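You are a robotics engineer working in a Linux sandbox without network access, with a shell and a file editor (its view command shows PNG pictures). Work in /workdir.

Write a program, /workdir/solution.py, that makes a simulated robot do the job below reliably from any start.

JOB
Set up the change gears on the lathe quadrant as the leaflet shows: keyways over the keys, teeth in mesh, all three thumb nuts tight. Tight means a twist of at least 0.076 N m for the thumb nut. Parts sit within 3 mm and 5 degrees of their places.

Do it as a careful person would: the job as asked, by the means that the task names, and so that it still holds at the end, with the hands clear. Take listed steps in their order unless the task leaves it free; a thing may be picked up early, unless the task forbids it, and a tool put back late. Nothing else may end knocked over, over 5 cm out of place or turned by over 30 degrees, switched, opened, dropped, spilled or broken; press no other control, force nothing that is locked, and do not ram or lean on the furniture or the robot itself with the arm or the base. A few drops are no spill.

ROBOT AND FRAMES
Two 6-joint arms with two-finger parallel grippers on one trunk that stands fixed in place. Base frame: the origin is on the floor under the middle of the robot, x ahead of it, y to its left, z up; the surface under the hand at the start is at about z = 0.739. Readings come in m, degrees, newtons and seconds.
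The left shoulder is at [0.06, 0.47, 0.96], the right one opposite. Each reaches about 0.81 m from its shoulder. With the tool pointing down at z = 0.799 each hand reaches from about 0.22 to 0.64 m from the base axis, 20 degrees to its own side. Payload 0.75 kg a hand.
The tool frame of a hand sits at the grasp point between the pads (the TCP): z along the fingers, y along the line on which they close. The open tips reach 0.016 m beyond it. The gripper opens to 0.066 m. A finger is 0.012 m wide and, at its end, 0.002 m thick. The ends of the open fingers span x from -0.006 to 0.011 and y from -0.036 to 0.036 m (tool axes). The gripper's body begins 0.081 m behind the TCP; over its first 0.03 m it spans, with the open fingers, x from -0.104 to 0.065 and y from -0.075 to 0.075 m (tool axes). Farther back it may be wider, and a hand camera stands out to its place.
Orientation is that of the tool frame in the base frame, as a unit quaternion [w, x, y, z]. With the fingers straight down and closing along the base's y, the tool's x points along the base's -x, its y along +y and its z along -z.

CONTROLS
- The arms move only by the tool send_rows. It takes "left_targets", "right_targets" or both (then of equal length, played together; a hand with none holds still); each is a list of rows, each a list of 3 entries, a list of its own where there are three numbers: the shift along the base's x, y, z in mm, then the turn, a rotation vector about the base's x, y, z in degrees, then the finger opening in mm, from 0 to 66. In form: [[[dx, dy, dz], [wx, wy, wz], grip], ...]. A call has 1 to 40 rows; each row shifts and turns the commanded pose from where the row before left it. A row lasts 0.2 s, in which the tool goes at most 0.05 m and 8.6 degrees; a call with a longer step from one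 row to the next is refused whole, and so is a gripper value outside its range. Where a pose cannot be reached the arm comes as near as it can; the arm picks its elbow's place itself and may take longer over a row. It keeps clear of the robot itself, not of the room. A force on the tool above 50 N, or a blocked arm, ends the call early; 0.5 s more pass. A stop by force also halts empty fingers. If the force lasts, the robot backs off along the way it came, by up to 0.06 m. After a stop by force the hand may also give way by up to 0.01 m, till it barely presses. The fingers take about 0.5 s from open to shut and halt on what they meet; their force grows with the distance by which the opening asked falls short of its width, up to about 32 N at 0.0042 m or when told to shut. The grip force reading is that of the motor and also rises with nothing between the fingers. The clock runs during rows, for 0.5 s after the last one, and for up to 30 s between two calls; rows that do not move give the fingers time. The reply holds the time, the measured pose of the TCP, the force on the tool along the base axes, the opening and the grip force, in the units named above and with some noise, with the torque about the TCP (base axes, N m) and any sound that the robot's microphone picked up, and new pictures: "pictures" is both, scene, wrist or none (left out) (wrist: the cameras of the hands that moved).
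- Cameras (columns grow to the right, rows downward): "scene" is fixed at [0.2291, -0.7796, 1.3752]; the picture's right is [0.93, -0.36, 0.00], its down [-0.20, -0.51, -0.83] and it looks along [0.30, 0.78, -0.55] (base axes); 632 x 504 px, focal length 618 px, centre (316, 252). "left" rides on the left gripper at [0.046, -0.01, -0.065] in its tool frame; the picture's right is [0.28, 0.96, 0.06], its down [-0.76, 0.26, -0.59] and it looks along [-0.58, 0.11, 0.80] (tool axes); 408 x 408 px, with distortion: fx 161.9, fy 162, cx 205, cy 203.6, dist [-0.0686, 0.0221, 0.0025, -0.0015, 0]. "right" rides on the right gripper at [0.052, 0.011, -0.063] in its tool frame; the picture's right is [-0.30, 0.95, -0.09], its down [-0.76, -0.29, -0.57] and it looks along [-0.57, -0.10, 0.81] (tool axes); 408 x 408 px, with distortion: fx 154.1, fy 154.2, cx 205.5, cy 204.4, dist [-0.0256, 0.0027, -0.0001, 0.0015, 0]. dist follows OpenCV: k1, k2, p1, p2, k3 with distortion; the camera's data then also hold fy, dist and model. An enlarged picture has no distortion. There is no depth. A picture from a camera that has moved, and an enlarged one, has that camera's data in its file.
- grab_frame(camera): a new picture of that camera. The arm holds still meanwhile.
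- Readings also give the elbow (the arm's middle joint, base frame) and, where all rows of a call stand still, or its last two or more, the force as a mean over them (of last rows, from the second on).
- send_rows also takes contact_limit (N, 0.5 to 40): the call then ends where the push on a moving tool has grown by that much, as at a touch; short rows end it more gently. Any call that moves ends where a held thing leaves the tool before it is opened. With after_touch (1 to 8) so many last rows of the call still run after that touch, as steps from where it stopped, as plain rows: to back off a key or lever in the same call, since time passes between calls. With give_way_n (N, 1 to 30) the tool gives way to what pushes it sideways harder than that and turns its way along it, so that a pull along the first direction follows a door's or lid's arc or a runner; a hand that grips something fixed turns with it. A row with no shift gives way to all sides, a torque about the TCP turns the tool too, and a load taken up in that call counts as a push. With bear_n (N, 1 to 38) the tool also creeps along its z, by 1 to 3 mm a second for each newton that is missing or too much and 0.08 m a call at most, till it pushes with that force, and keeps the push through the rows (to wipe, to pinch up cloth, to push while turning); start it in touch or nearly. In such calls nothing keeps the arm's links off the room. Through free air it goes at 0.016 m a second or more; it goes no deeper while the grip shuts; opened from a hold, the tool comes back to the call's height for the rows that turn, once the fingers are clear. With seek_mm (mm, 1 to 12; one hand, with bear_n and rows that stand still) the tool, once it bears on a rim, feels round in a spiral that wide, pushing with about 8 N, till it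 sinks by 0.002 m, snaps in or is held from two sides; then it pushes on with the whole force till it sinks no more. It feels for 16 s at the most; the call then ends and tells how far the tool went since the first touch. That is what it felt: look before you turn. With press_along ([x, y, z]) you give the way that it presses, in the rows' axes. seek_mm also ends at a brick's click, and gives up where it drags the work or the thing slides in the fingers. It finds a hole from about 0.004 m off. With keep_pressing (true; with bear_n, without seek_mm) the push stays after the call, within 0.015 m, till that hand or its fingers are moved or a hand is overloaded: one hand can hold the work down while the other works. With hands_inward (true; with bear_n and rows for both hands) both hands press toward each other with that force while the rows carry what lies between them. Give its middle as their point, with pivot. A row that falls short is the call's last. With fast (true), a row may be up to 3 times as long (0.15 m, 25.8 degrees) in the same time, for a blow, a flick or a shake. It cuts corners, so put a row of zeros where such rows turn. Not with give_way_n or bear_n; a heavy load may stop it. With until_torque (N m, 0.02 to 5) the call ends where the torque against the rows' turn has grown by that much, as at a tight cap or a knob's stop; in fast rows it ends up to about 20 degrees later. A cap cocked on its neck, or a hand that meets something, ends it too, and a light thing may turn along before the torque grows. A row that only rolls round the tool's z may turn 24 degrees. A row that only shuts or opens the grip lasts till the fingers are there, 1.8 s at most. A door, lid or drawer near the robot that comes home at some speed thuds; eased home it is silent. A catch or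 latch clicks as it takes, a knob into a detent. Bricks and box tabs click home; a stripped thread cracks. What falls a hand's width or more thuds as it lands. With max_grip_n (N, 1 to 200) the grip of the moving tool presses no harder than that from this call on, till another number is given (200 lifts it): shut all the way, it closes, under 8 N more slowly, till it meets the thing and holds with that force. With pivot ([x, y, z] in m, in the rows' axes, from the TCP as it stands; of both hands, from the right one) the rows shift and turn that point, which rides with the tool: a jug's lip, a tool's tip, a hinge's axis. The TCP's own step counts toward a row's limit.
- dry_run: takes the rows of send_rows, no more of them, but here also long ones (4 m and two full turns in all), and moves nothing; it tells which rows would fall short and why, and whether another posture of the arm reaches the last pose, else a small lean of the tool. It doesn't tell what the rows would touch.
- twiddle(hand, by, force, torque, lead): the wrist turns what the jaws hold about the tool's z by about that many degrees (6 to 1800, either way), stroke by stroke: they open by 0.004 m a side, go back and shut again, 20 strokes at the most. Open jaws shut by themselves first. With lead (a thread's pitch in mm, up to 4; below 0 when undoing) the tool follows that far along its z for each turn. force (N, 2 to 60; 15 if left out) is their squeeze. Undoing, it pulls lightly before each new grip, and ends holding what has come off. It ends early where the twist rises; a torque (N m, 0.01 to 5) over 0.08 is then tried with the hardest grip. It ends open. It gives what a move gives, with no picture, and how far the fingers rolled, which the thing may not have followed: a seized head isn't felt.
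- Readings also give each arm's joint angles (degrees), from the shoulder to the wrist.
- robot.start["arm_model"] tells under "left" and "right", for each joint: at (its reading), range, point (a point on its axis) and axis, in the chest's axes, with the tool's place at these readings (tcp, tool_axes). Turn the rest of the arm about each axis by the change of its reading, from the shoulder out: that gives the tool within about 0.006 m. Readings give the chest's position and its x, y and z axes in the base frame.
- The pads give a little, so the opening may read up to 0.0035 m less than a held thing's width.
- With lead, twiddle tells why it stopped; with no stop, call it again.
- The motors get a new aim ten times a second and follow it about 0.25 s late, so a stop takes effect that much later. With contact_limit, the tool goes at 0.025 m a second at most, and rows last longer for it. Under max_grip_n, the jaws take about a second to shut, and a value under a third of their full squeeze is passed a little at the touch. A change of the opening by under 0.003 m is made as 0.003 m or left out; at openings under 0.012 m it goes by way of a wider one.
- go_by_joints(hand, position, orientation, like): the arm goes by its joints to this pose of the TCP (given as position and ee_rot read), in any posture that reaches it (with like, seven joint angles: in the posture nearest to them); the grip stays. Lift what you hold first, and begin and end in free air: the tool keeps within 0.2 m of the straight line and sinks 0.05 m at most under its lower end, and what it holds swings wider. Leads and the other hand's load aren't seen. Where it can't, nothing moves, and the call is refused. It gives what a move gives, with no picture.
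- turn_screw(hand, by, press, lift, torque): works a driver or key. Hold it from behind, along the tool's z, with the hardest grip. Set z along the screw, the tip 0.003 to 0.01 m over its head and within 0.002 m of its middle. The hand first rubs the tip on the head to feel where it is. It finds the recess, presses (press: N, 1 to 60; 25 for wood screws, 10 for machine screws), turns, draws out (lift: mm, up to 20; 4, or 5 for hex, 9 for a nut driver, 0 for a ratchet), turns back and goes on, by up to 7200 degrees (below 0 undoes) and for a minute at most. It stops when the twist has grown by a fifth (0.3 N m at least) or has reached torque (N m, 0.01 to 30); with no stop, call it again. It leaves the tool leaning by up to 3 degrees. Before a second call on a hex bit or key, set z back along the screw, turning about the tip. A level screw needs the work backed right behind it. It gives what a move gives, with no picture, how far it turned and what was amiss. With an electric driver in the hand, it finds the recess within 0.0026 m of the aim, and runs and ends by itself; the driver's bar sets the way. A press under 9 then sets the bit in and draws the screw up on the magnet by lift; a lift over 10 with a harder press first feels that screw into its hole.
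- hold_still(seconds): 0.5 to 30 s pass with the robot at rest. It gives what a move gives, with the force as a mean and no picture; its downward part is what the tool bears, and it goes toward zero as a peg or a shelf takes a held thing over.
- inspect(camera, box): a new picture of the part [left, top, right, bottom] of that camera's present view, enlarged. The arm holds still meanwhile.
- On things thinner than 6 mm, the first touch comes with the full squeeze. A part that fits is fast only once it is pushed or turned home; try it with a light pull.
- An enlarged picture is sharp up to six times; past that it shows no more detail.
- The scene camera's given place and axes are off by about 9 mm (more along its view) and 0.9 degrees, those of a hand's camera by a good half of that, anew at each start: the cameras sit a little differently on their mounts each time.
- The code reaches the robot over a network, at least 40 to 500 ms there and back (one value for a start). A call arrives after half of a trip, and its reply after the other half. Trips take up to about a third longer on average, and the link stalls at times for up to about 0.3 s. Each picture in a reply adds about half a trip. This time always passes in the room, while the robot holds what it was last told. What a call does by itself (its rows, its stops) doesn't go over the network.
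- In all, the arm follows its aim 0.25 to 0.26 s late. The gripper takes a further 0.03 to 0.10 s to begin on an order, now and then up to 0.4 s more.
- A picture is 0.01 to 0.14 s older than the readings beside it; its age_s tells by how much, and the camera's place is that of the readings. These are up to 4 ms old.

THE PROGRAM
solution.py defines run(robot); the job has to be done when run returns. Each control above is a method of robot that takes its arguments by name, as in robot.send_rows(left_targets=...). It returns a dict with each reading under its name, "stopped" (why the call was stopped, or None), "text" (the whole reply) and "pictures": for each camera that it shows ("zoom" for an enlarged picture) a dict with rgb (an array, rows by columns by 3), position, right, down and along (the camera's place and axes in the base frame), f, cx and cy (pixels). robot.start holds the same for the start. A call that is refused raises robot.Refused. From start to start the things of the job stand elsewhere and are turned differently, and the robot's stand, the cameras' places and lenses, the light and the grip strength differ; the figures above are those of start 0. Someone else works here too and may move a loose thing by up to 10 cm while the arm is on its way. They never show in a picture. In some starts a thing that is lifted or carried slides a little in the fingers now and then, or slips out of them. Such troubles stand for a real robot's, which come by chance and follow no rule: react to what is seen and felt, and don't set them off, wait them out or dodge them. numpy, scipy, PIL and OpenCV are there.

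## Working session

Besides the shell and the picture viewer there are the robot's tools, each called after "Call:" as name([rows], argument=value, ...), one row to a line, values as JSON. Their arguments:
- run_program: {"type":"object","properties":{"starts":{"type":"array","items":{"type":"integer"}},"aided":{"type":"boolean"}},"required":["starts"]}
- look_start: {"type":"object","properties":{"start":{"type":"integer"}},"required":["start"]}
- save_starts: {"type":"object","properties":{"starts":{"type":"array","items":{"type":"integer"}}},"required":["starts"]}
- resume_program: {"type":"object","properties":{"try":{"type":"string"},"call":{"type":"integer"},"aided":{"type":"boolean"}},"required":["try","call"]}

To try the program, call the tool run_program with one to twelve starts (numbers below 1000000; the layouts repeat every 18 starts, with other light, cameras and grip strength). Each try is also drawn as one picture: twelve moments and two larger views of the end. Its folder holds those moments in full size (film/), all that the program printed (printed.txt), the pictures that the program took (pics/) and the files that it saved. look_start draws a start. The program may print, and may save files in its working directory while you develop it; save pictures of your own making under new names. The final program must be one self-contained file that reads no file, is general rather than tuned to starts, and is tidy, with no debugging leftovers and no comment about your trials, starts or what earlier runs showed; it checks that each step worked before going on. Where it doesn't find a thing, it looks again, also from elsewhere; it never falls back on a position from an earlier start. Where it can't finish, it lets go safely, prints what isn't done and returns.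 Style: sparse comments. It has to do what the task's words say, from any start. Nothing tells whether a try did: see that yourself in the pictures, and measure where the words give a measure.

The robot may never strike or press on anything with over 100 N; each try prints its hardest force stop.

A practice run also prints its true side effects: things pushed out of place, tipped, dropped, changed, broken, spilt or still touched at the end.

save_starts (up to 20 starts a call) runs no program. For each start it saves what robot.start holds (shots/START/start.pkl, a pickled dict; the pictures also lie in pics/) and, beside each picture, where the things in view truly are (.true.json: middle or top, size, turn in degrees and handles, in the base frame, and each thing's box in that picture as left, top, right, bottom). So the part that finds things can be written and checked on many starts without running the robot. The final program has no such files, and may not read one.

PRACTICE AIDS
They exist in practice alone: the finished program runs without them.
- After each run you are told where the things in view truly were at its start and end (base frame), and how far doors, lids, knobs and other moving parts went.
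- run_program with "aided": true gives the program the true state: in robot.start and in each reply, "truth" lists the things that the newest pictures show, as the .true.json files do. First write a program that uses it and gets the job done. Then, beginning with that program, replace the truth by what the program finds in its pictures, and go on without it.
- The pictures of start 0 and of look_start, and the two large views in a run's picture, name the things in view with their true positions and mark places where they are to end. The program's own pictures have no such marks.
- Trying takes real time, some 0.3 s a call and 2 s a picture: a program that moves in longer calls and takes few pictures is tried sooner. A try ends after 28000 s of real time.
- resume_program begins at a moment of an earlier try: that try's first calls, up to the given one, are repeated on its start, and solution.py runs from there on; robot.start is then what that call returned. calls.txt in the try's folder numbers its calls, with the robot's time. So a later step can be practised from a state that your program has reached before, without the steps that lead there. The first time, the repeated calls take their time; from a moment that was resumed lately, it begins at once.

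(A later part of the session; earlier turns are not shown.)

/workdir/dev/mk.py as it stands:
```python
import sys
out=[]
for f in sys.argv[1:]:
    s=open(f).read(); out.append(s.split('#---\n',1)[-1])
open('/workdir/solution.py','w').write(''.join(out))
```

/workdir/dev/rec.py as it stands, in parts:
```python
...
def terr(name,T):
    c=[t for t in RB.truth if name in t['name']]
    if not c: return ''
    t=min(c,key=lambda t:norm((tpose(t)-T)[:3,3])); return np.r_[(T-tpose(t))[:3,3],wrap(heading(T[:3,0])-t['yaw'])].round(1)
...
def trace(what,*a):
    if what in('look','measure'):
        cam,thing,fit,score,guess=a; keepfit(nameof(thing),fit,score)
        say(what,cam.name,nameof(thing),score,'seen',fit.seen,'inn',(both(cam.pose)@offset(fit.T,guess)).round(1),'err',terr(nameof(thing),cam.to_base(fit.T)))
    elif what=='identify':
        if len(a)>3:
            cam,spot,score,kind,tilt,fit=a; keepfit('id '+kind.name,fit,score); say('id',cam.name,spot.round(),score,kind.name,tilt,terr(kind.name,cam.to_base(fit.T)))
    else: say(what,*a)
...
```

```bash
cd /workdir && sed -i "s/c=\[t for t in RB.truth if name in t\['name'\]\]/c=[t for t in RB.truth if name in t['name'] and 'foot_top_z' in t and name not in('left','right')]/" dev/rec.py && cat > b.sh <<'E'
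cd /workdir; python3 dev/mk.py src/[a-h]_*.py dev/rec.py $1 && python3 -m py_compile solution.py
E
sh b.sh
```

```text
(no output)
```

Call:
run_program(starts=[2], aided=true)

```text
start 2: the program ran to its end; ended at 1855 s after 1581 calls; force stops 0; side effects: gears wheel is still touched; picture: runs/024_start2/film.png
truly, at the start (base frame, m): lathe quadrant middle [0.555, 0.04, 0.764], turned -82.0 degrees; keyed bush middle [0.48, 0.45, 0.762], turned -2.0 degrees; keyed bush middle [0.608, 0.499, 0.751], turned -20.0 degrees; keyed bush middle [0.444, 0.3, 0.762], turned -52.0 degrees; small steel gear middle [0.615, 0.409, 0.762], turned 41.0 degrees; large iron gear middle [0.649, -0.223, 0.762], turned -72.0 degrees; small brass gear middle [0.624, -0.134, 0.762], turned -156.0 degrees; large fibre gear middle [0.606, 0.317, 0.762], turned -90.0 degrees; gear spacer middle [0.537, 0.37, 0.762], turned 175.0 degrees; gear spacer middle [0.565, -0.198, 0.762], turned -164.0 degrees; thumb nut middle [0.468, -0.148, 0.757], turned -142.0 degrees; thumb nut middle [0.635, -0.343, 0.746], turned -58.0 degrees; thumb nut middle [0.503, -0.287, 0.757], turned -172.0 degrees
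truly, at the end (base frame, m): lathe quadrant middle [0.306, -0.019, 0.764], turned -86.0 degrees; keyed bush middle [0.318, 0.016, 0.77], turned -83.0 degrees; keyed bush middle [0.298, -0.028, 0.77], turned -89.0 degrees; keyed bush middle [0.298, 0.061, 0.77], turned -87.0 degrees; small steel gear middle [0.615, 0.409, 0.762], turned 41.0 degrees; large iron gear middle [0.318, 0.017, 0.769], turned -85.0 degrees; small brass gear middle [0.623, -0.134, 0.762], turned -156.0 degrees; large fibre gear middle [0.606, 0.317, 0.762], turned -90.0 degrees; gear spacer middle [0.537, 0.37, 0.762], turned 175.0 degrees; gear spacer middle [0.564, -0.198, 0.762], turned -164.0 degrees; thumb nut middle [0.467, -0.148, 0.757], turned -143.0 degrees; thumb nut middle [0.635, -0.343, 0.746], turned -58.0 degrees; thumb nut middle [0.502, -0.287, 0.757], turned -172.0 degrees; gear parts board middle [0.573, -0.196, 0.75], turned -74.0 degrees; gear parts board middle [0.546, 0.369, 0.75], turned -95.0 degrees
truly, parts that move: brown postal box left front ear turns from 90 (shut) to 0 (open) degrees: 0 at the start, 0 to 0 on the way, 0 at the end; brown postal box left side turns from 90 (shut) to 0 (open) degrees: 0 at the start, 0 to 0 on the way, 0 at the end; brown postal box left back ear turns from 90 (shut) to 0 (open) degrees: 0 at the start, 0 to 0 on the way, 0 at the end
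```

```bash
cd /workdir && tmp/o 024_start2 'plan|slid|SETB|VERIFY|thread|TIGHT|DONE|CRASH|time|TEXT|Error|File' 120
```

```text
726 thread iron gear B 11 23.09 19.40
731 thread iron gear B 12 23.03 19.40
736 thread iron gear B 13 23.06 19.40
741 thread iron gear B 14 23.25 19.40
746 thread iron gear B 15 23.31 19.40
747 SETBACK the iron gear does not go over stud B
760 plan iron gear right 2.52 [(0, 0.51, 25), (0, 0.88, 121)]
802 thread iron gear B 0 23.11 19.40
807 thread iron gear B 1 22.87 19.40
812 thread iron gear B 2 23.05 19.40
817 thread iron gear B 3 23.09 19.40
822 thread iron gear B 4 22.83 19.40
827 thread iron gear B 5 23.01 19.40
832 thread iron gear B 6 22.97 19.40
837 thread iron gear B 7 22.74 19.40
842 thread iron gear B 8 23.21 19.40
847 thread iron gear B 9 23.00 19.40
852 thread iron gear B 10 23.02 19.40
857 thread iron gear B 11 22.79 19.40
862 thread iron gear B 12 22.86 19.40
867 thread iron gear B 13 22.81 19.40
872 thread iron gear B 14 23.02 19.40
877 thread iron gear B 15 22.97 19.40
878 SETBACK the iron gear does not go over stud B
890 plan iron gear right 0.08 [(0, 0.51, -15), (0, 0.88, 12)]
932 thread iron gear B 0 22.70 19.40
937 thread iron gear B 1 22.86 19.40
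942 thread iron gear B 2 22.98 19.40
947 thread iron gear B 3 22.77 19.40
952 thread iron gear B 4 22.90 19.40
957 thread iron gear B 5 22.88 19.40
962 thread iron gear B 6 23.01 19.40
967 thread iron gear B 7 22.99 19.40
972 thread iron gear B 8 23.14 19.40
977 thread iron gear B 9 23.10 19.40
982 thread iron gear B 10 22.77 19.40
987 thread iron gear B 11 23.02 19.40
992 thread iron gear B 12 22.53 19.40
997 thread iron gear B 13 22.73 19.40
1002 thread iron gear B 14 23.14 19.40
1007 thread iron gear B 15 23.12 19.40
1008 SETBACK the iron gear does not go over stud B
1021 plan iron gear right 0.02 [(0, 0.51, 5), (0, 0.88, 12)]
1049 thread iron gear B 0 47.93 19.40
1062 thread iron gear B 1 47.46 19.40
1069 thread iron gear B 2 46.14 19.40
1077 thread iron gear B 3 47.86 19.40
1083 thread iron gear B 4 50.38 19.40
1089 thread iron gear B 5 48.37 19.40
1095 thread iron gear B 6 48.99 19.40
1101 thread iron gear B 7 49.65 19.40
1108 thread iron gear B 8 47.61 19.40
1114 thread iron gear B 9 48.31 19.40
1119 thread iron gear B 10 51.13 19.40
1126 thread iron gear B 11 51.37 19.40
1133 thread iron gear B 12 48.08 19.40
1140 thread iron gear B 13 47.26 19.40
1147 thread iron gear B 14 46.89 19.40
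1154 thread iron gear B 15 48.14 19.40
1155 SETBACK the iron gear does not go over stud B
1168 plan iron gear right 0.02 [(0, 0.52, 5), (0, 0.88, 12)]
1190 thread iron gear B 0 46.96 19.40
1200 thread iron gear B 1 46.95 19.40
1209 thread iron gear B 2 46.89 19.40
1220 thread iron gear B 3 51.01 19.40
1228 thread iron gear B 4 51.29 19.40
1238 thread iron gear B 5 45.98 19.40
1247 thread iron gear B 6 47.17 19.40
1253 thread iron gear B 7 46.82 19.40
1261 thread iron gear B 8 48.85 19.40
1267 thread iron gear B 9 49.40 19.40
1274 thread iron gear B 10 47.82 19.40
1281 thread iron gear B 11 47.64 19.40
1287 thread iron gear B 12 47.57 19.40
1292 thread iron gear B 13 51.05 19.40
1297 thread iron gear B 14 50.57 19.40
1319 thread iron gear B 15 22.61 19.40
1320 SETBACK the iron gear does not go over stud B
1332 plan iron gear right 0.02 [(0, 0.51, 5), (0, 0.88, 11)]
1357 thread iron gear B 0 47.20 19.40
1379 thread iron gear B 1 22.81 19.40
1384 thread iron gear B 2 22.64 19.40
1389 thread iron gear B 3 22.70 19.40
1394 thread iron gear B 4 22.60 19.40
1399 thread iron gear B 5 22.71 19.40
1404 thread iron gear B 6 22.54 19.40
1409 thread iron gear B 7 22.55 19.40
1414 thread iron gear B 8 22.55 19.40
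1419 thread iron gear B 9 22.68 19.40
1424 thread iron gear B 10 22.79 19.40
1429 thread iron gear B 11 22.90 19.40
1434 thread iron gear B 12 22.79 19.40
1439 thread iron gear B 13 22.26 19.40
1444 thread iron gear B 14 22.36 19.40
1449 thread iron gear B 15 22.33 19.40
1450 SETBACK the iron gear does not go over stud B
1462 plan iron gear right 0.02 [(0, 0.51, 5), (0, 0.89, 12)]
1505 thread iron gear B 0 23.59 19.40
1510 thread iron gear B 1 23.00 19.40
1515 thread iron gear B 2 22.88 19.40
1520 thread iron gear B 3 22.70 19.40
1525 thread iron gear B 4 22.81 19.40
1530 thread iron gear B 5 22.74 19.40
1535 thread iron gear B 6 22.75 19.40
1540 thread iron gear B 7 22.63 19.40
1545 thread iron gear B 8 22.37 19.40
1550 thread iron gear B 9 22.35 19.40
1555 thread iron gear B 10 22.35 19.40
1560 thread iron gear B 11 22.57 19.40
1565 thread iron gear B 12 22.42 19.40
1570 thread iron gear B 13 22.39 19.40
1575 thread iron gear B 14 22.32 19.40
1580 thread iron gear B 15 22.52 19.40
1581 SETBACK the iron gear does not go over stud B
1581 CRASH Traceback (most recent call last):
 File "solution.py", line 1556, in run
 try: job.work(); say('DONE')
 File "solution.py", line 1503, in work
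 File "solution.py", line 1318, in persist
1581 time 2327.36
```

```bash
cd /workdir; tmp/o 024_start2 'plan|slid|SETB|VERIFY|thread|TIGHT|DONE|CRASH|time|TEXT|Error|File' | head -60 | cut -c1-170
```

```text
66 slide left 9.00 30.00 -40.00 0.91 0.78
88 sliding [7.5 8. -0.4 0. 0. -0.7] [7.1 7.9 -0.2 -0. -0.3 0.6] 10.20
90 sliding [3.7 2.6 -0.6 0. 0. -1.3] [3.2 2.7 -0.3 -0. -0.2 0.8] 10.20
92 sliding [3.6 2.6 -0.6 0. 0. -1.7] [3. 2.7 -0.2 0.2 0.2 0.9] 10.30
94 sliding [-1.6 -1.8 -0.7 0. 0. -2.5] [-2.3 -1.5 -0.5 -0. 0. 0.7] 10.20
96 sliding [-0.6 -1.8 -0.8 0. 0. -3. ] [-1.4 -1.4 -0.5 0.2 0.2 0.7] 10.20
98 sliding [3. 0.6 -0.8 0. 0. -3.2] [2. 1. -0.4 0.3 0.4 0.7] 10.20
100 sliding [3.7 1.4 -1. 0. 0. -2.5] [2.9 1.5 -0.7 0.6 0.3 1.1] 10.30
102 sliding [-2.9 -1.8 -1.1 0. 0. -3.2] [-3.7 -1.6 -0.8 0.6 0.5 0.7] 10.20
104 sliding [-3.1 -2.2 -1.2 0. 0. -3.3] [-4.1 -1.9 -0.7 0.5 0.6 0.5] 10.20
134 plan bush left 0.01 [(0, 0.7, -4), (0, 0.8, -1)]
163 thread bush A 0 41.31 16.40
172 thread bush A 1 41.11 16.40
181 thread bush A 2 40.97 16.40
199 thread bush A 3 16.76 16.40
205 VERIFY bush A [-0.3 0.12 0.87 0.1 0.1 -0.59]
208 plan bush left 0.06 [(0, 0.71, 15), (0, 0.88, -10)]
247 thread bush B 0 42.21 16.40
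260 thread bush B 1 38.88 16.40
273 thread bush B 2 40.87 16.40
280 thread bush B 3 40.94 16.40
289 thread bush B 4 38.26 16.40
296 thread bush B 5 40.11 16.40
304 thread bush B 6 40.07 16.40
317 thread bush B 7 40.71 16.40
324 thread bush B 8 40.60 16.40
336 thread bush B 9 40.59 16.40
352 thread bush B 10 16.57 16.40
358 VERIFY bush B [-0.13 0.27 0.83 0.08 -0.01 0.05]
361 plan bush left 3.01 [(5, 0.89, -1), (5, 0.91, -2)]
402 thread bush C 0 16.25 16.40
408 VERIFY bush C [-0.34 0.3 0.6 0.08 0.01 -2.54]
412 plan iron gear right 22.67 [(20, 0.95, -44), (20, 0.76, 33)]
451 thread iron gear B 0 40.20 19.40
463 thread iron gear B 1 40.47 19.40
473 thread iron gear B 2 39.42 19.40
480 thread iron gear B 3 38.99 19.40
492 thread iron gear B 4 41.61 19.40
503 thread iron gear B 5 38.90 19.40
516 thread iron gear B 6 39.01 19.40
524 thread iron gear B 7 38.94 19.40
535 thread iron gear B 8 41.01 19.40
548 thread iron gear B 9 40.27 19.40
558 thread iron gear B 10 42.20 19.40
568 thread iron gear B 11 38.49 19.40
578 thread iron gear B 12 38.61 19.40
587 thread iron gear B 13 38.52 19.40
599 thread iron gear B 14 42.41 19.40
608 thread iron gear B 15 38.38 19.40
609 SETBACK the iron gear does not go over stud B
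622 plan iron gear right 0.17 [(0, 0.5, -25), (0, 0.89, 11)]
655 thread iron gear B 0 46.08 19.40
676 thread iron gear B 1 23.21 19.40
681 thread iron gear B 2 23.21 19.40
686 thread iron gear B 3 23.01 19.40
691 thread iron gear B 4 23.23 19.40
696 thread iron gear B 5 23.08 19.40
701 thread iron gear B 6 23.20 19.40
706 thread iron gear B 7 23.31 19.40
711 thread iron gear B 8 23.08 19.40
```

```bash
cd /workdir && wc -l src/*.py dev/*.py && cat b.sh mk.py && ls runs | tail -5
```

```text
    79 src/a_geom.py
   168 src/b_vision.py
   166 src/c_shapes.py
   140 src/d_belief.py
   176 src/e_arm.py
   284 src/f_bench.py
   286 src/g_hands.py
   223 src/h_job.py
    11 dev/an1.py
    23 dev/an2.py
    10 dev/an3.py
    46 dev/base0.py
    51 dev/c_arm_old.py
    99 dev/fit0.py
    53 dev/fit1.py
    40 dev/fitf.py
    61 dev/fitp.py
    21 dev/fitq.py
    23 dev/kin.py
     5 dev/mk.py
    51 dev/rec.py
    15 dev/x1.py
    12 dev/x2.py
    30 dev/x3.py
    14 dev/x4.py
    23 dev/x5.py
    27 dev/x6.py
    24 dev/x7.py
    76 dev/x_base.py
    13 dev/y1.py
    22 dev/y2.py
  2272 total
cd /workdir; python3 dev/mk.py src/[a-h]_*.py dev/rec.py $1 && python3 -m py_compile solution.pycat: mk.py: No such file or directory
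```

```bash
cd /workdir && cat src/a_*.py src/b_*.py src/c_*.py
```

```text
"""Sets up the change gears on the lathe quadrant. Lengths are in mm, angles in degrees."""
import itertools

import cv2
import numpy as np
from numpy.linalg import inv, norm
from scipy.spatial import ConvexHull
from scipy.spatial.transform import Rotation

X, Y, Z = np.eye(3)


class Setback(Exception):
    """A step did not work, but may at another try."""


class Failure(Exception):
    """The job cannot be finished."""


# ---------------------------------------------------------------- geometry

def rot(v):
    return Rotation.from_rotvec(np.radians(v)).as_matrix()


def rotvec(R):
    return np.degrees(Rotation.from_matrix(R[:3, :3]).as_rotvec())


def pose(p=(0, 0, 0), R=np.eye(3)):
    T = np.eye(4)
    T[:3, :3], T[:3, 3] = R[:3, :3], p
    return T


def spin(a):
    return pose(R=rot(a * Z))


def apply(T, P):
    return np.asarray(P) @ T[:3, :3].T + T[:3, 3]


def nudge(T, d):
    """T shifted by d[:3] and turned about its own origin by d[3:], in the parent's axes."""
    return pose(T[:3, 3] + d[:3], rot(d[3:6]) @ T[:3, :3])


def offset(T, base):
    return np.r_[T[:3, 3] - base[:3, 3], rotvec(T[:3, :3] @ base[:3, :3].T)]


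def raised(T, dz):
    return pose(T[:3, 3] + dz * Z, T)


def around(p, r):
    return p + np.array(list(itertools.product((-1, 1), repeat=3))) * r


def unit(v):
    return v / np.maximum(norm(v, axis=-1, keepdims=True), 1e-9)


def wrap(a, period=360.0):
    return (a + period / 2) % period - period / 2


def heading(v):
    return np.degrees(np.arctan2(v[1], v[0]))


def angle(a, b):
    return np.degrees(np.arctan2(norm(np.cross(a, b)), np.dot(a, b)))


def level(T):
    return pose(T[:3, 3], spin(heading(T[:3, 0])))
from a_geom import *
#---


# ---------------------------------------------------------------- fitting shapes to pictures

class View:
    """An undistorted picture. `T` is the camera's pose as told, `hidden` marks pixels to ignore."""

    def __init__(self, pic):
        self.rgb, self.f = pic["rgb"], pic["f"]
        self.c = np.array([pic["cx"], pic["cy"]]) - 0.5
        self.size = np.array(self.rgb.shape[1::-1])
        axes = np.array([pic["right"], pic["down"], pic["along"]]).T
        self.T = pose(np.array(pic["position"]) * 1000, Rotation.from_matrix(axes).as_matrix())
        self.hidden = np.zeros(self.rgb.shape[:2], np.uint8)
        log = cv2.log(cv2.GaussianBlur(self.rgb.astype(np.float32), (0, 0), 0.8) + 20)
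        self.tone = cv2.transform(log, np.float32([[.3, .55, .15], [1.2, -1.2, 0], [.4, .4, -.8]]))
        self.maps, self.q = {}, None

    def uv(self, P):
        return self.f * P[..., :2] / np.maximum(P[..., 2:], 1.0) + self.c

    def rays(self, uv):
        d = (np.asarray(uv, float) - self.c) / self.f
        return unit(np.concatenate([d, np.ones_like(d[..., :1])], -1))

    def shows(self, uv):
        i = np.clip(uv, 0, self.size - 1).round().astype(int)
        return ((uv > 2) & (uv < self.size - 3)).all(-1) & (self.hidden[i[..., 1], i[..., 0]] == 0)

    def hide(self, uv):
        hull = cv2.convexHull(np.int32(np.clip(uv, -30000, 30000)))
        cv2.fillConvexPoly(self.hidden, hull, 1)
        cv2.polylines(self.hidden, [hull], True, 1, 7)

    def sample(self, uv, image=None):
        grid = np.float32(uv).reshape(-1, uv.shape[-2], 2)
        out = cv2.remap(self.tone if image is None else image, grid, None, cv2.INTER_LINEAR,
                        borderMode=cv2.BORDER_REPLICATE)
        return out.reshape(uv.shape[:-1] + out.shape[2:])

    def project(self, T, edges):
        P = apply(T, edges[:, :3])
        uv = self.uv(P)
        t = unit(self.uv(P + 0.01 * edges[:, 3:6] @ T[:3, :3].T) - uv)
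        return P, uv, np.c_[-t[:, 1], t[:, 0]]

    def edge_maps(self, step):
        """Evidence for an edge in each of eight directions, on a grid of `step` pixels."""
        if step not in self.maps:
            tone = cv2.GaussianBlur(self.tone, (0, 0), max(0.3 * step, step - 2.2))
            gx, gy = cv2.Sobel(tone, -1, 1, 0) / 8, cv2.Sobel(tone, -1, 0, 1) / 8
            xx, xy, yy = (cv2.transform(g, np.ones((1, 3))) for g in (gx * gx, gx * gy, gy * gy))
            power, maps = xx + yy + 1e-9, []
            for a in np.arange(8) * np.pi / 8:
                c, s = float(np.cos(a)), float(np.sin(a))
                share = (c * c * xx + 2 * c * s * xy + s * s * yy) / power
                m = cv2.pow(share, 6) * power / (power + 0.015 ** 2)
                m = cv2.GaussianBlur(m, (0, 0), 0.5 * step) - 0.7 * cv2.blur(m, (8 * step + 9,) * 2)
                maps.append((m * (self.hidden == 0))[::step, ::step])
            self.maps[step] = np.array(maps)
        return self.maps[step]

    def nearest_edges(self, uv, normals, reach):
        """Distance along each normal to the likeliest edge, and how clear that edge is."""
        k = np.arange(-reach - 1.5, reach + 1.6, 0.5)
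        grid = uv[:, None] + normals[:, None] * k[:, None]
        along = 1.5 * np.c_[normals[:, 1], -normals[:, 0]][:, None]
        left, mid, right = (self.sample(grid + j * along) for j in (-1, 0, 1))
        profile = (left + mid + right) / 3
        slope = norm(profile[:, 2:] - profile[:, :-2], axis=2)
        askew = norm(right - left, axis=2)[:, 2:-2] / 3
        a, b, c = slope[:, :-2], slope[:, 1:-1], slope[:, 2:]
        peak = (b >= a) & (b > c)
        at = np.where(peak, k[2:-2] + 0.25 * (a - c) / np.minimum(a - 2 * b + c, -1e-9), 0)
        clear = peak * b * b / (b * b + 0.02 ** 2 + 6 * askew ** 2)
        best = np.arange(len(uv)), (clear * np.exp(-0.5 * (at / (0.6 * reach)) ** 2)).argmax(1)
        return at[best], clear[best] * self.shows(uv)

    def support(self, T, edges, blur=0.9):
        _, uv, normals = self.project(T, edges)
        d, w = self.nearest_edges(uv, normals, 2 * blur)
        return w * np.exp(-0.5 * (d / blur) ** 2), self.shows(uv)


def slide(view, T, edges, reach, step):
    """Scores of the shape's outline for every shift of up to `reach` grid cells."""
    maps = view.edge_maps(step)
    _, uv, normals = view.project(T, edges)
    bins = np.round(np.arctan2(normals[:, 1], normals[:, 0]) * 8 / np.pi).astype(int) % 8
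    cells = {tuple(cell) for cell in np.c_[np.round(uv / step).astype(int) - reach, bins].tolist()}
    n = 2 * reach + 1
    total = np.zeros((n, n), np.float32)
    for x, y, k in cells:
        x0, y0, x1, y1 = max(x, 0), max(y, 0), min(x + n, maps.shape[2]), min(y + n, maps.shape[1])
        if x0 < x1 and y0 < y1:
            total[y0 - y:y1 - y, x0 - x:x1 - x] += maps[k, y0:y1, x0:x1]
    return total / len(cells)


def shifted(view, T, pixels, depth):
    return pose(np.r_[pixels, 0] * depth / view.f) @ T


def refine(views, edges, T, guess, stiffness, reaches):
    for reach in reaches:
        rows = []
        for view in views:
            P, uv, normals = view.project(T, edges)
            d, w = view.nearest_edges(uv, normals, reach)
            G = np.c_[normals * view.f, -(normals * (uv - view.c)).sum(1)] / np.maximum(P[:, 2:], 1)
            rows.append(np.c_[G, np.radians(np.cross(P - T[:3, 3], G)), d, w])
        rows = np.vstack(rows)
        J, d, x, noise = rows[:, :6], rows[:, 6], np.zeros(6), max(0.4 * reach, 0.8)
        pull = stiffness @ offset(T, guess)
        for _ in range(4):
            w = rows[:, 7] / (1 + ((d - J @ x) / noise) ** 2) ** 2 / (2 * noise) ** 2
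            x = np.linalg.solve(J.T @ (J * w[:, None]) + stiffness, J.T @ (w * d) - pull)
        T = nudge(T, x)
    return T, J.T @ (J * w[:, None])


class Fit:
    """A shape's pose in the camera's frame, with the share of its outline in view and borne out."""

    def __init__(self, views, edges, T, info):
        hits, shown = (np.concatenate(x) for x in zip(*(v.support(T, edges) for v in views)))
        self.T, self.info, self.views = T, info, views
        self.seen, self.score = shown.mean(), hits.sum() / (shown.sum() + 10)
        self.merit = (hits - 0.15 * shown).mean()


def spread(T, shift, tilt, turn=0.01, depth=None):
    """Covariance of a pose: `tilt` and `turn` about the shape's own axes, `depth` along the view."""
    ray, axis = unit(T[:3, 3]), T[:3, 2]
    C = np.diag([shift ** 2] * 3 + [tilt ** 2] * 3).astype(float)
    C[:3, :3] += ((depth or shift) ** 2 - shift ** 2) * np.outer(ray, ray)
    C[3:, 3:] += (turn ** 2 - tilt ** 2) * np.outer(axis, axis)
    return C


def locate(views, shape, guess, cov, tries=30, keep=4):
    """Best pose of a shape near `guess`, in pictures taken from one place."""
    view, edges, stiffness = views[0], shape(inv(guess)[:3, 3]), inv(cov)
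    P = apply(guess, edges[:, :3])
    inside = ((view.uv(P) > -60) & (view.uv(P) < view.size + 60)).all(1) & (P[:, 2] > 15)
    if inside.sum() < 12:
        return Fit(views, edges, guess, np.zeros((6, 6)))
    depth, few = np.median(P[inside, 2]), edges[inside][::1 + inside.sum() // 220]
    pixels = min(2.5 * np.sqrt(min(cov[0, 0], cov[1, 1])) * view.f / depth + 6, 200)
    step, found = 2 if pixels < 50 else 3, []
    reach = int(pixels / step)
    draws = np.random.default_rng(1).standard_normal((tries, 6)) @ np.linalg.cholesky(cov).T
    ray = unit(guess[:3, 3])
    draws[:, :3], draws[0] = np.outer(draws[:, :3] @ ray, ray), 0
    k = np.arange(-reach, reach + 1) / reach
    fade = 1 - 0.1 * (k[:, None] ** 2 + k ** 2)
    for d in draws:
        T = nudge(guess, d)
        _, top, _, at = cv2.minMaxLoc(slide(view, T, few, reach, step) * fade)
        found.append((top, shifted(view, T, (np.array(at) - reach) * step, depth)))
    found.sort(key=lambda f: -f[0])
    fits = [Fit([view], few, *refine([view], few, T, guess, stiffness, (6, 4, 3, 2)))
            for T in [guess] + [f[1] for f in found[:keep]]]
    T = max(fits, key=lambda f: f.merit - 0.002 * offset(f.T, guess) @ stiffness @ offset(f.T, guess)).T
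    edges = shape(inv(T)[:3, 3])
    return Fit(views, edges, *refine(views, edges, T, guess, stiffness, (4, 2.5, 2, 2)))
from b_vision import *
#---


# ---------------------------------------------------------------- shapes of the kit, at nominal size
# An outline is an array of edge points with their tangents. A solid is a ring:
# (x, y, inner radius, outer radius, bottom, top).

def circle(r, z, centre=(0, 0), n=None):
    n = n or int(np.clip(4 * r, 16, 72))
    a = (np.arange(n) + 0.5) * 2 * np.pi / n
    s, c = np.sin(a), np.cos(a)
    return np.stack([centre[0] + r * c, centre[1] + r * s, z + 0 * a, -s, c, 0 * a], 1)


def line(a, b, n):
    a, b = np.array(a, float), np.array(b, float)
    return np.hstack([a + (np.arange(n)[:, None] + 0.5) / n * (b - a), np.tile(unit(b - a), (n, 1))])


def polyline(points, counts):
    return np.vstack([line(a, b, n) for a, b, n in zip(points, points[1:], counts)])


def flanks(eye, r, bottom, top, centre=(0, 0)):
    d = eye[:2] - centre
    a, b = np.arctan2(d[1], d[0]), np.arccos(r / max(norm(d), r))
    feet = [centre + r * np.array([np.cos(t), np.sin(t)]) for t in (a - b, a + b)]
    return np.vstack([line([*p, bottom], [*p, top], int(top - bottom)) for p in feet])


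def moved(T, edges):
    return np.hstack([apply(T, edges[:, :3]), edges[:, 3:] @ T[:3, :3].T])


def unhidden(edges, eye, solids):
    P = edges[:, :3]
    ray, clear = eye - P + 1e-6, np.ones(len(P), bool)
    for x, y, inner, outer, bottom, top in solids:
        ends = np.sort([(bottom + 0.2 - P[:, 2]) / ray[:, 2], (top - 0.2 - P[:, 2]) / ray[:, 2]], 0).clip(0, 1)
        p, d = P[:, :2] - [x, y], ray[:, :2]
        nearest = np.clip(-(p * d).sum(1) / (d * d).sum(1), *ends)
        a, b, least = (np.hypot(*(p + d * t[:, None]).T) for t in (*ends, nearest))
        clear &= (ends[1] <= ends[0]) | (least > outer - 0.15) | (np.maximum(a, b) < inner + 0.1)
    return edges[clear]


class Kind:
    """A turned part, standing on its origin with its key or keyway along x."""

    def __init__(self, name, solids, rings, width, grip_z, key=np.zeros((0, 6)), teeth=0):
        self.name, self.width, self.grip_z, self.key, self.teeth = name, width, grip_z, key, teeth
        self.solids = np.c_[np.zeros((len(solids), 2)), solids]
        self.rings = np.vstack([circle(r, z) for r, z in rings])
        self.radius, self.height = max(width / 2, *self.solids[:, 3]), self.rings[:, 2].max()
        self.points = np.vstack([circle(self.radius, z, n=16)[:, :3] for z in (0, self.height)])
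        tooth = np.vstack([line([width / 2 - 3.45, 0.7 * s, 9.63], [width / 2, 0.29 * s, 9.63], 2) for s in (-1, 1)])
        self.marks = np.vstack([key] + [moved(spin(360 * k / teeth), tooth) for k in range(teeth)])

    def body(self, eye):
        """The edges that look the same however the part is turned about its axis."""
        sides = [] if self.teeth else [flanks(eye, *solid[3:]) for solid in self.solids]
        return unhidden(np.vstack([self.rings] + sides), eye, self.solids)

    def outline(self, eye):
        return np.vstack([self.body(eye), unhidden(self.marks, eye, self.solids)])

    def sketch(self, eye):
        """The part as it looks from afar, where teeth blur into a disc."""
        if not self.teeth:
            return self.body(eye)
        r = self.radius - 1
        edges = [circle(r, 0.5), circle(r, 9.5), circle(8.1, 9.5), flanks(eye, r, 0.5, 9.5)]
        return unhidden(np.vstack(edges), eye, self.solids)

    def stances(self, tilt):
        """The part resting with this tilt, facing every way."""
        c, s = abs(np.cos(np.radians(tilt))), np.sin(np.radians(tilt))
        T = pose((self.radius * s + self.height / 2 * c) * Z, rot(tilt * Y)) @ pose(-self.height / 2 * Z)
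        return [spin(a) @ T for a in range(0, 360, 30 if s > 0.1 else 360)]


KEY = np.vstack([polyline([[9.6, 1.96, 3], [9.6, 1.96, 20.7], [9.6, 1.02, 22.56], [9.6, 0, 22.56]], [8, 4, 3]),
                 line([8, 1.02, 22.56], [9.6, 1.02, 22.56], 3), line([8, 1.96, 20.7], [9.6, 1.96, 20.7], 3),
                 polyline([[8, 1.96, 3], [9.6, 1.96, 3], [9.6, 0, 3]], [2, 3])])
KEY = np.vstack([KEY, KEY * [1, -1, 1, 1, -1, 1]])
KEYWAY = polyline([[8.6, 2.24, 10], [9.94, 2.24, 10], [9.94, -2.24, 10], [8.6, -2.24, 10]], [4, 10, 4])
BORE = [(8.81, 10), (8.08, 9.28), (8.08, 0.72)]


def gear(name, teeth):
    radius = 0.75 * (teeth + 2)
    return Kind(name, [(8.08, radius - 1, 0.5, 9.3)], BORE + [(12.8, 10)], 2 * radius, 3, KEYWAY, teeth)


IRON, STEEL = gear("iron gear", 36), gear("steel gear", 26)
BRASS, FIBRE = gear("brass gear", 28), gear("fibre gear", 34)
SPACER = Kind("spacer", [(8.08, 13, 0.6, 9.3)], BORE + [(12.51, 10), (13, 9.44), (13, 0.4)], 26, 3, KEYWAY)
BUSH = Kind("bush", [(5.08, 8, 3, 22.8), (5.08, 11, 0.5, 2.3)],
            [(7.49, 23.5), (8, 22.87), (5.59, 23.5), (5.08, 22.9), (11, 0.34), (11, 2.28), (10.6, 3), (5.59, 0)],
            16, 8, KEY)
NUT = Kind("thumb nut", [(4.33, 12, 3.3, 13.4), (4.33, 10.2, 0.3, 3.3)],
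           [(11.52, 14), (12, 13.43), (4.84, 14), (4.33, 13.45), (12, 3.3), (10.2, 0.3), (4.6, 0)], 24, 5.5)
BOSS = Kind("boss", [(15.9, 29.1, 0, 21.2)], [(29.1, 21.85), (15.9, 21.25)], 58.2, 0)
STUD = Kind("stud", [(-1, 5, 0, 23.5)], [(5, 23.5)], 10, 9)
GEARS = [IRON, STEEL, BRASS, FIBRE]

STUDS = {"A": (-76.46, -1.91), "B": (-32.57, 14.08), "C": (8.66, -7.83)}
FOOT, PLATE, LOWER, UPPER, SHOULDER, TIP = -1.5, 16.4, 19.4, 29.4, 39.9, 47.6
BOSS_AT = 82 * X
STUD_SOLIDS = np.array([(*c, -1, r, PLATE, top) for c in STUDS.values() for r, top in ((4.9, SHOULDER), (3.9, 46.3))])
STUD_RINGS = np.vstack([circle(r, z, c) for c in STUDS.values() for r, z in ((5, PLATE), (4.9, SHOULDER), (2.93, TIP))])


def plate_rim():
    corners = np.array([[66.44, 26.78], [1.5, 58.2], [-111, 44.09], [-111, -44.09], [1.5, -58.2], [66.44, -26.78]])
    edges, last = [], corners[0]
    for i, r in enumerate((41.9, 18.6, 18.6, 41.9), 1):
        a, b = unit(corners[i] - corners[i - 1]), unit(corners[i + 1] - corners[i])
        bend = np.arccos(a @ b)
        begin = corners[i] - a * r * np.tan(bend / 2)
        centre, t = begin + r * np.array([-a[1], a[0]]), np.arctan2(a[1], a[0]) + bend * np.arange(0.05, 1, 0.1)
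        edges += [line([*last, 0], [*begin, 0], int(norm(begin - last) / 2.5)),
                  np.c_[centre[0] + r * np.sin(t), centre[1] - r * np.cos(t), 0 * t, np.cos(t), np.sin(t), 0 * t]]
        last = corners[i] + b * r * np.tan(bend / 2)
    return np.vstack(edges + [line([*last, 0], [*corners[5], 0], 24)])


RIM = plate_rim()
FOOTPRINT = np.vstack([RIM[::4, :3], circle(BOSS.radius, 0, BOSS_AT, 16)[:, :3]])


def plate_outline(eye):
    out = np.c_[RIM[:, 4], -RIM[:, 3], RIM[:, 5]]
    facing, fillet = ((eye - RIM[:, :3]) * out).sum(1), 2.1
    near, sight = facing > 0, unit(np.c_[facing + fillet, eye[2] - PLATE + fillet + 0 * facing])
    top = RIM.copy()
    top[:, :3] += out * np.where(near, -0.29, fillet * (sight[:, 1] - 1))[:, None]
    top[:, 2] = np.where(near, 14.7, PLATE - fillet * (1 + sight[:, 0]))
    sides = [flanks(eye, *side, c) for c in STUDS.values() for side in ((5, 18, 38), (4, 42.5, 46))]
    return np.vstack([RIM[near], top, STUD_RINGS] + sides)


# Corners of a finger in the tool's frame, counted from its inner face: at the tip and farther back.
FINGER_TIP = np.array([[8.4, 0, 16.3], [-1.5, 0, 16], [8.35, 1.76, 16.3], [-1.5, 1.76, 16]])
FINGER_BACK = np.array([[19.4, 5.64, -40], [-21.6, 5.64, -40], [19.5, 26.6, -40], [-21.6, 26.6, -40]])


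def finger(opening, side, back):
    return (FINGER_TIP + back * (FINGER_BACK - FINGER_TIP) + (opening / 2 - 0.09) * Y) * [1, side, 1]


def finger_outline(opening):
    edges = []
    for side in (-1, 1):
        tip, back = finger(opening, side, 0), finger(opening, side, 0.45)
        edges += [line(tip[0], tip[1], 14), line(tip[0], tip[2], 3), line(tip[1], back[1], 24),
                  line(tip[2], back[2], 24)]
    return np.vstack(edges)


def hand_points(opening):
    fingers = np.vstack([finger(opening, side, back) for side in (-1, 1) for back in (0, .07, .15, .25, .4, .6, .8, 1)])
    body = list(itertools.product(np.linspace(-104, 65, 9), np.linspace(-75, 75, 8), [-81]))
    camera = list(itertools.product((35, 55, 72), (-35, -12, 12, 35), [-62]))
    return np.vstack([fingers, (fingers[::2] + fingers[1::2]) / 2, body, camera])
```

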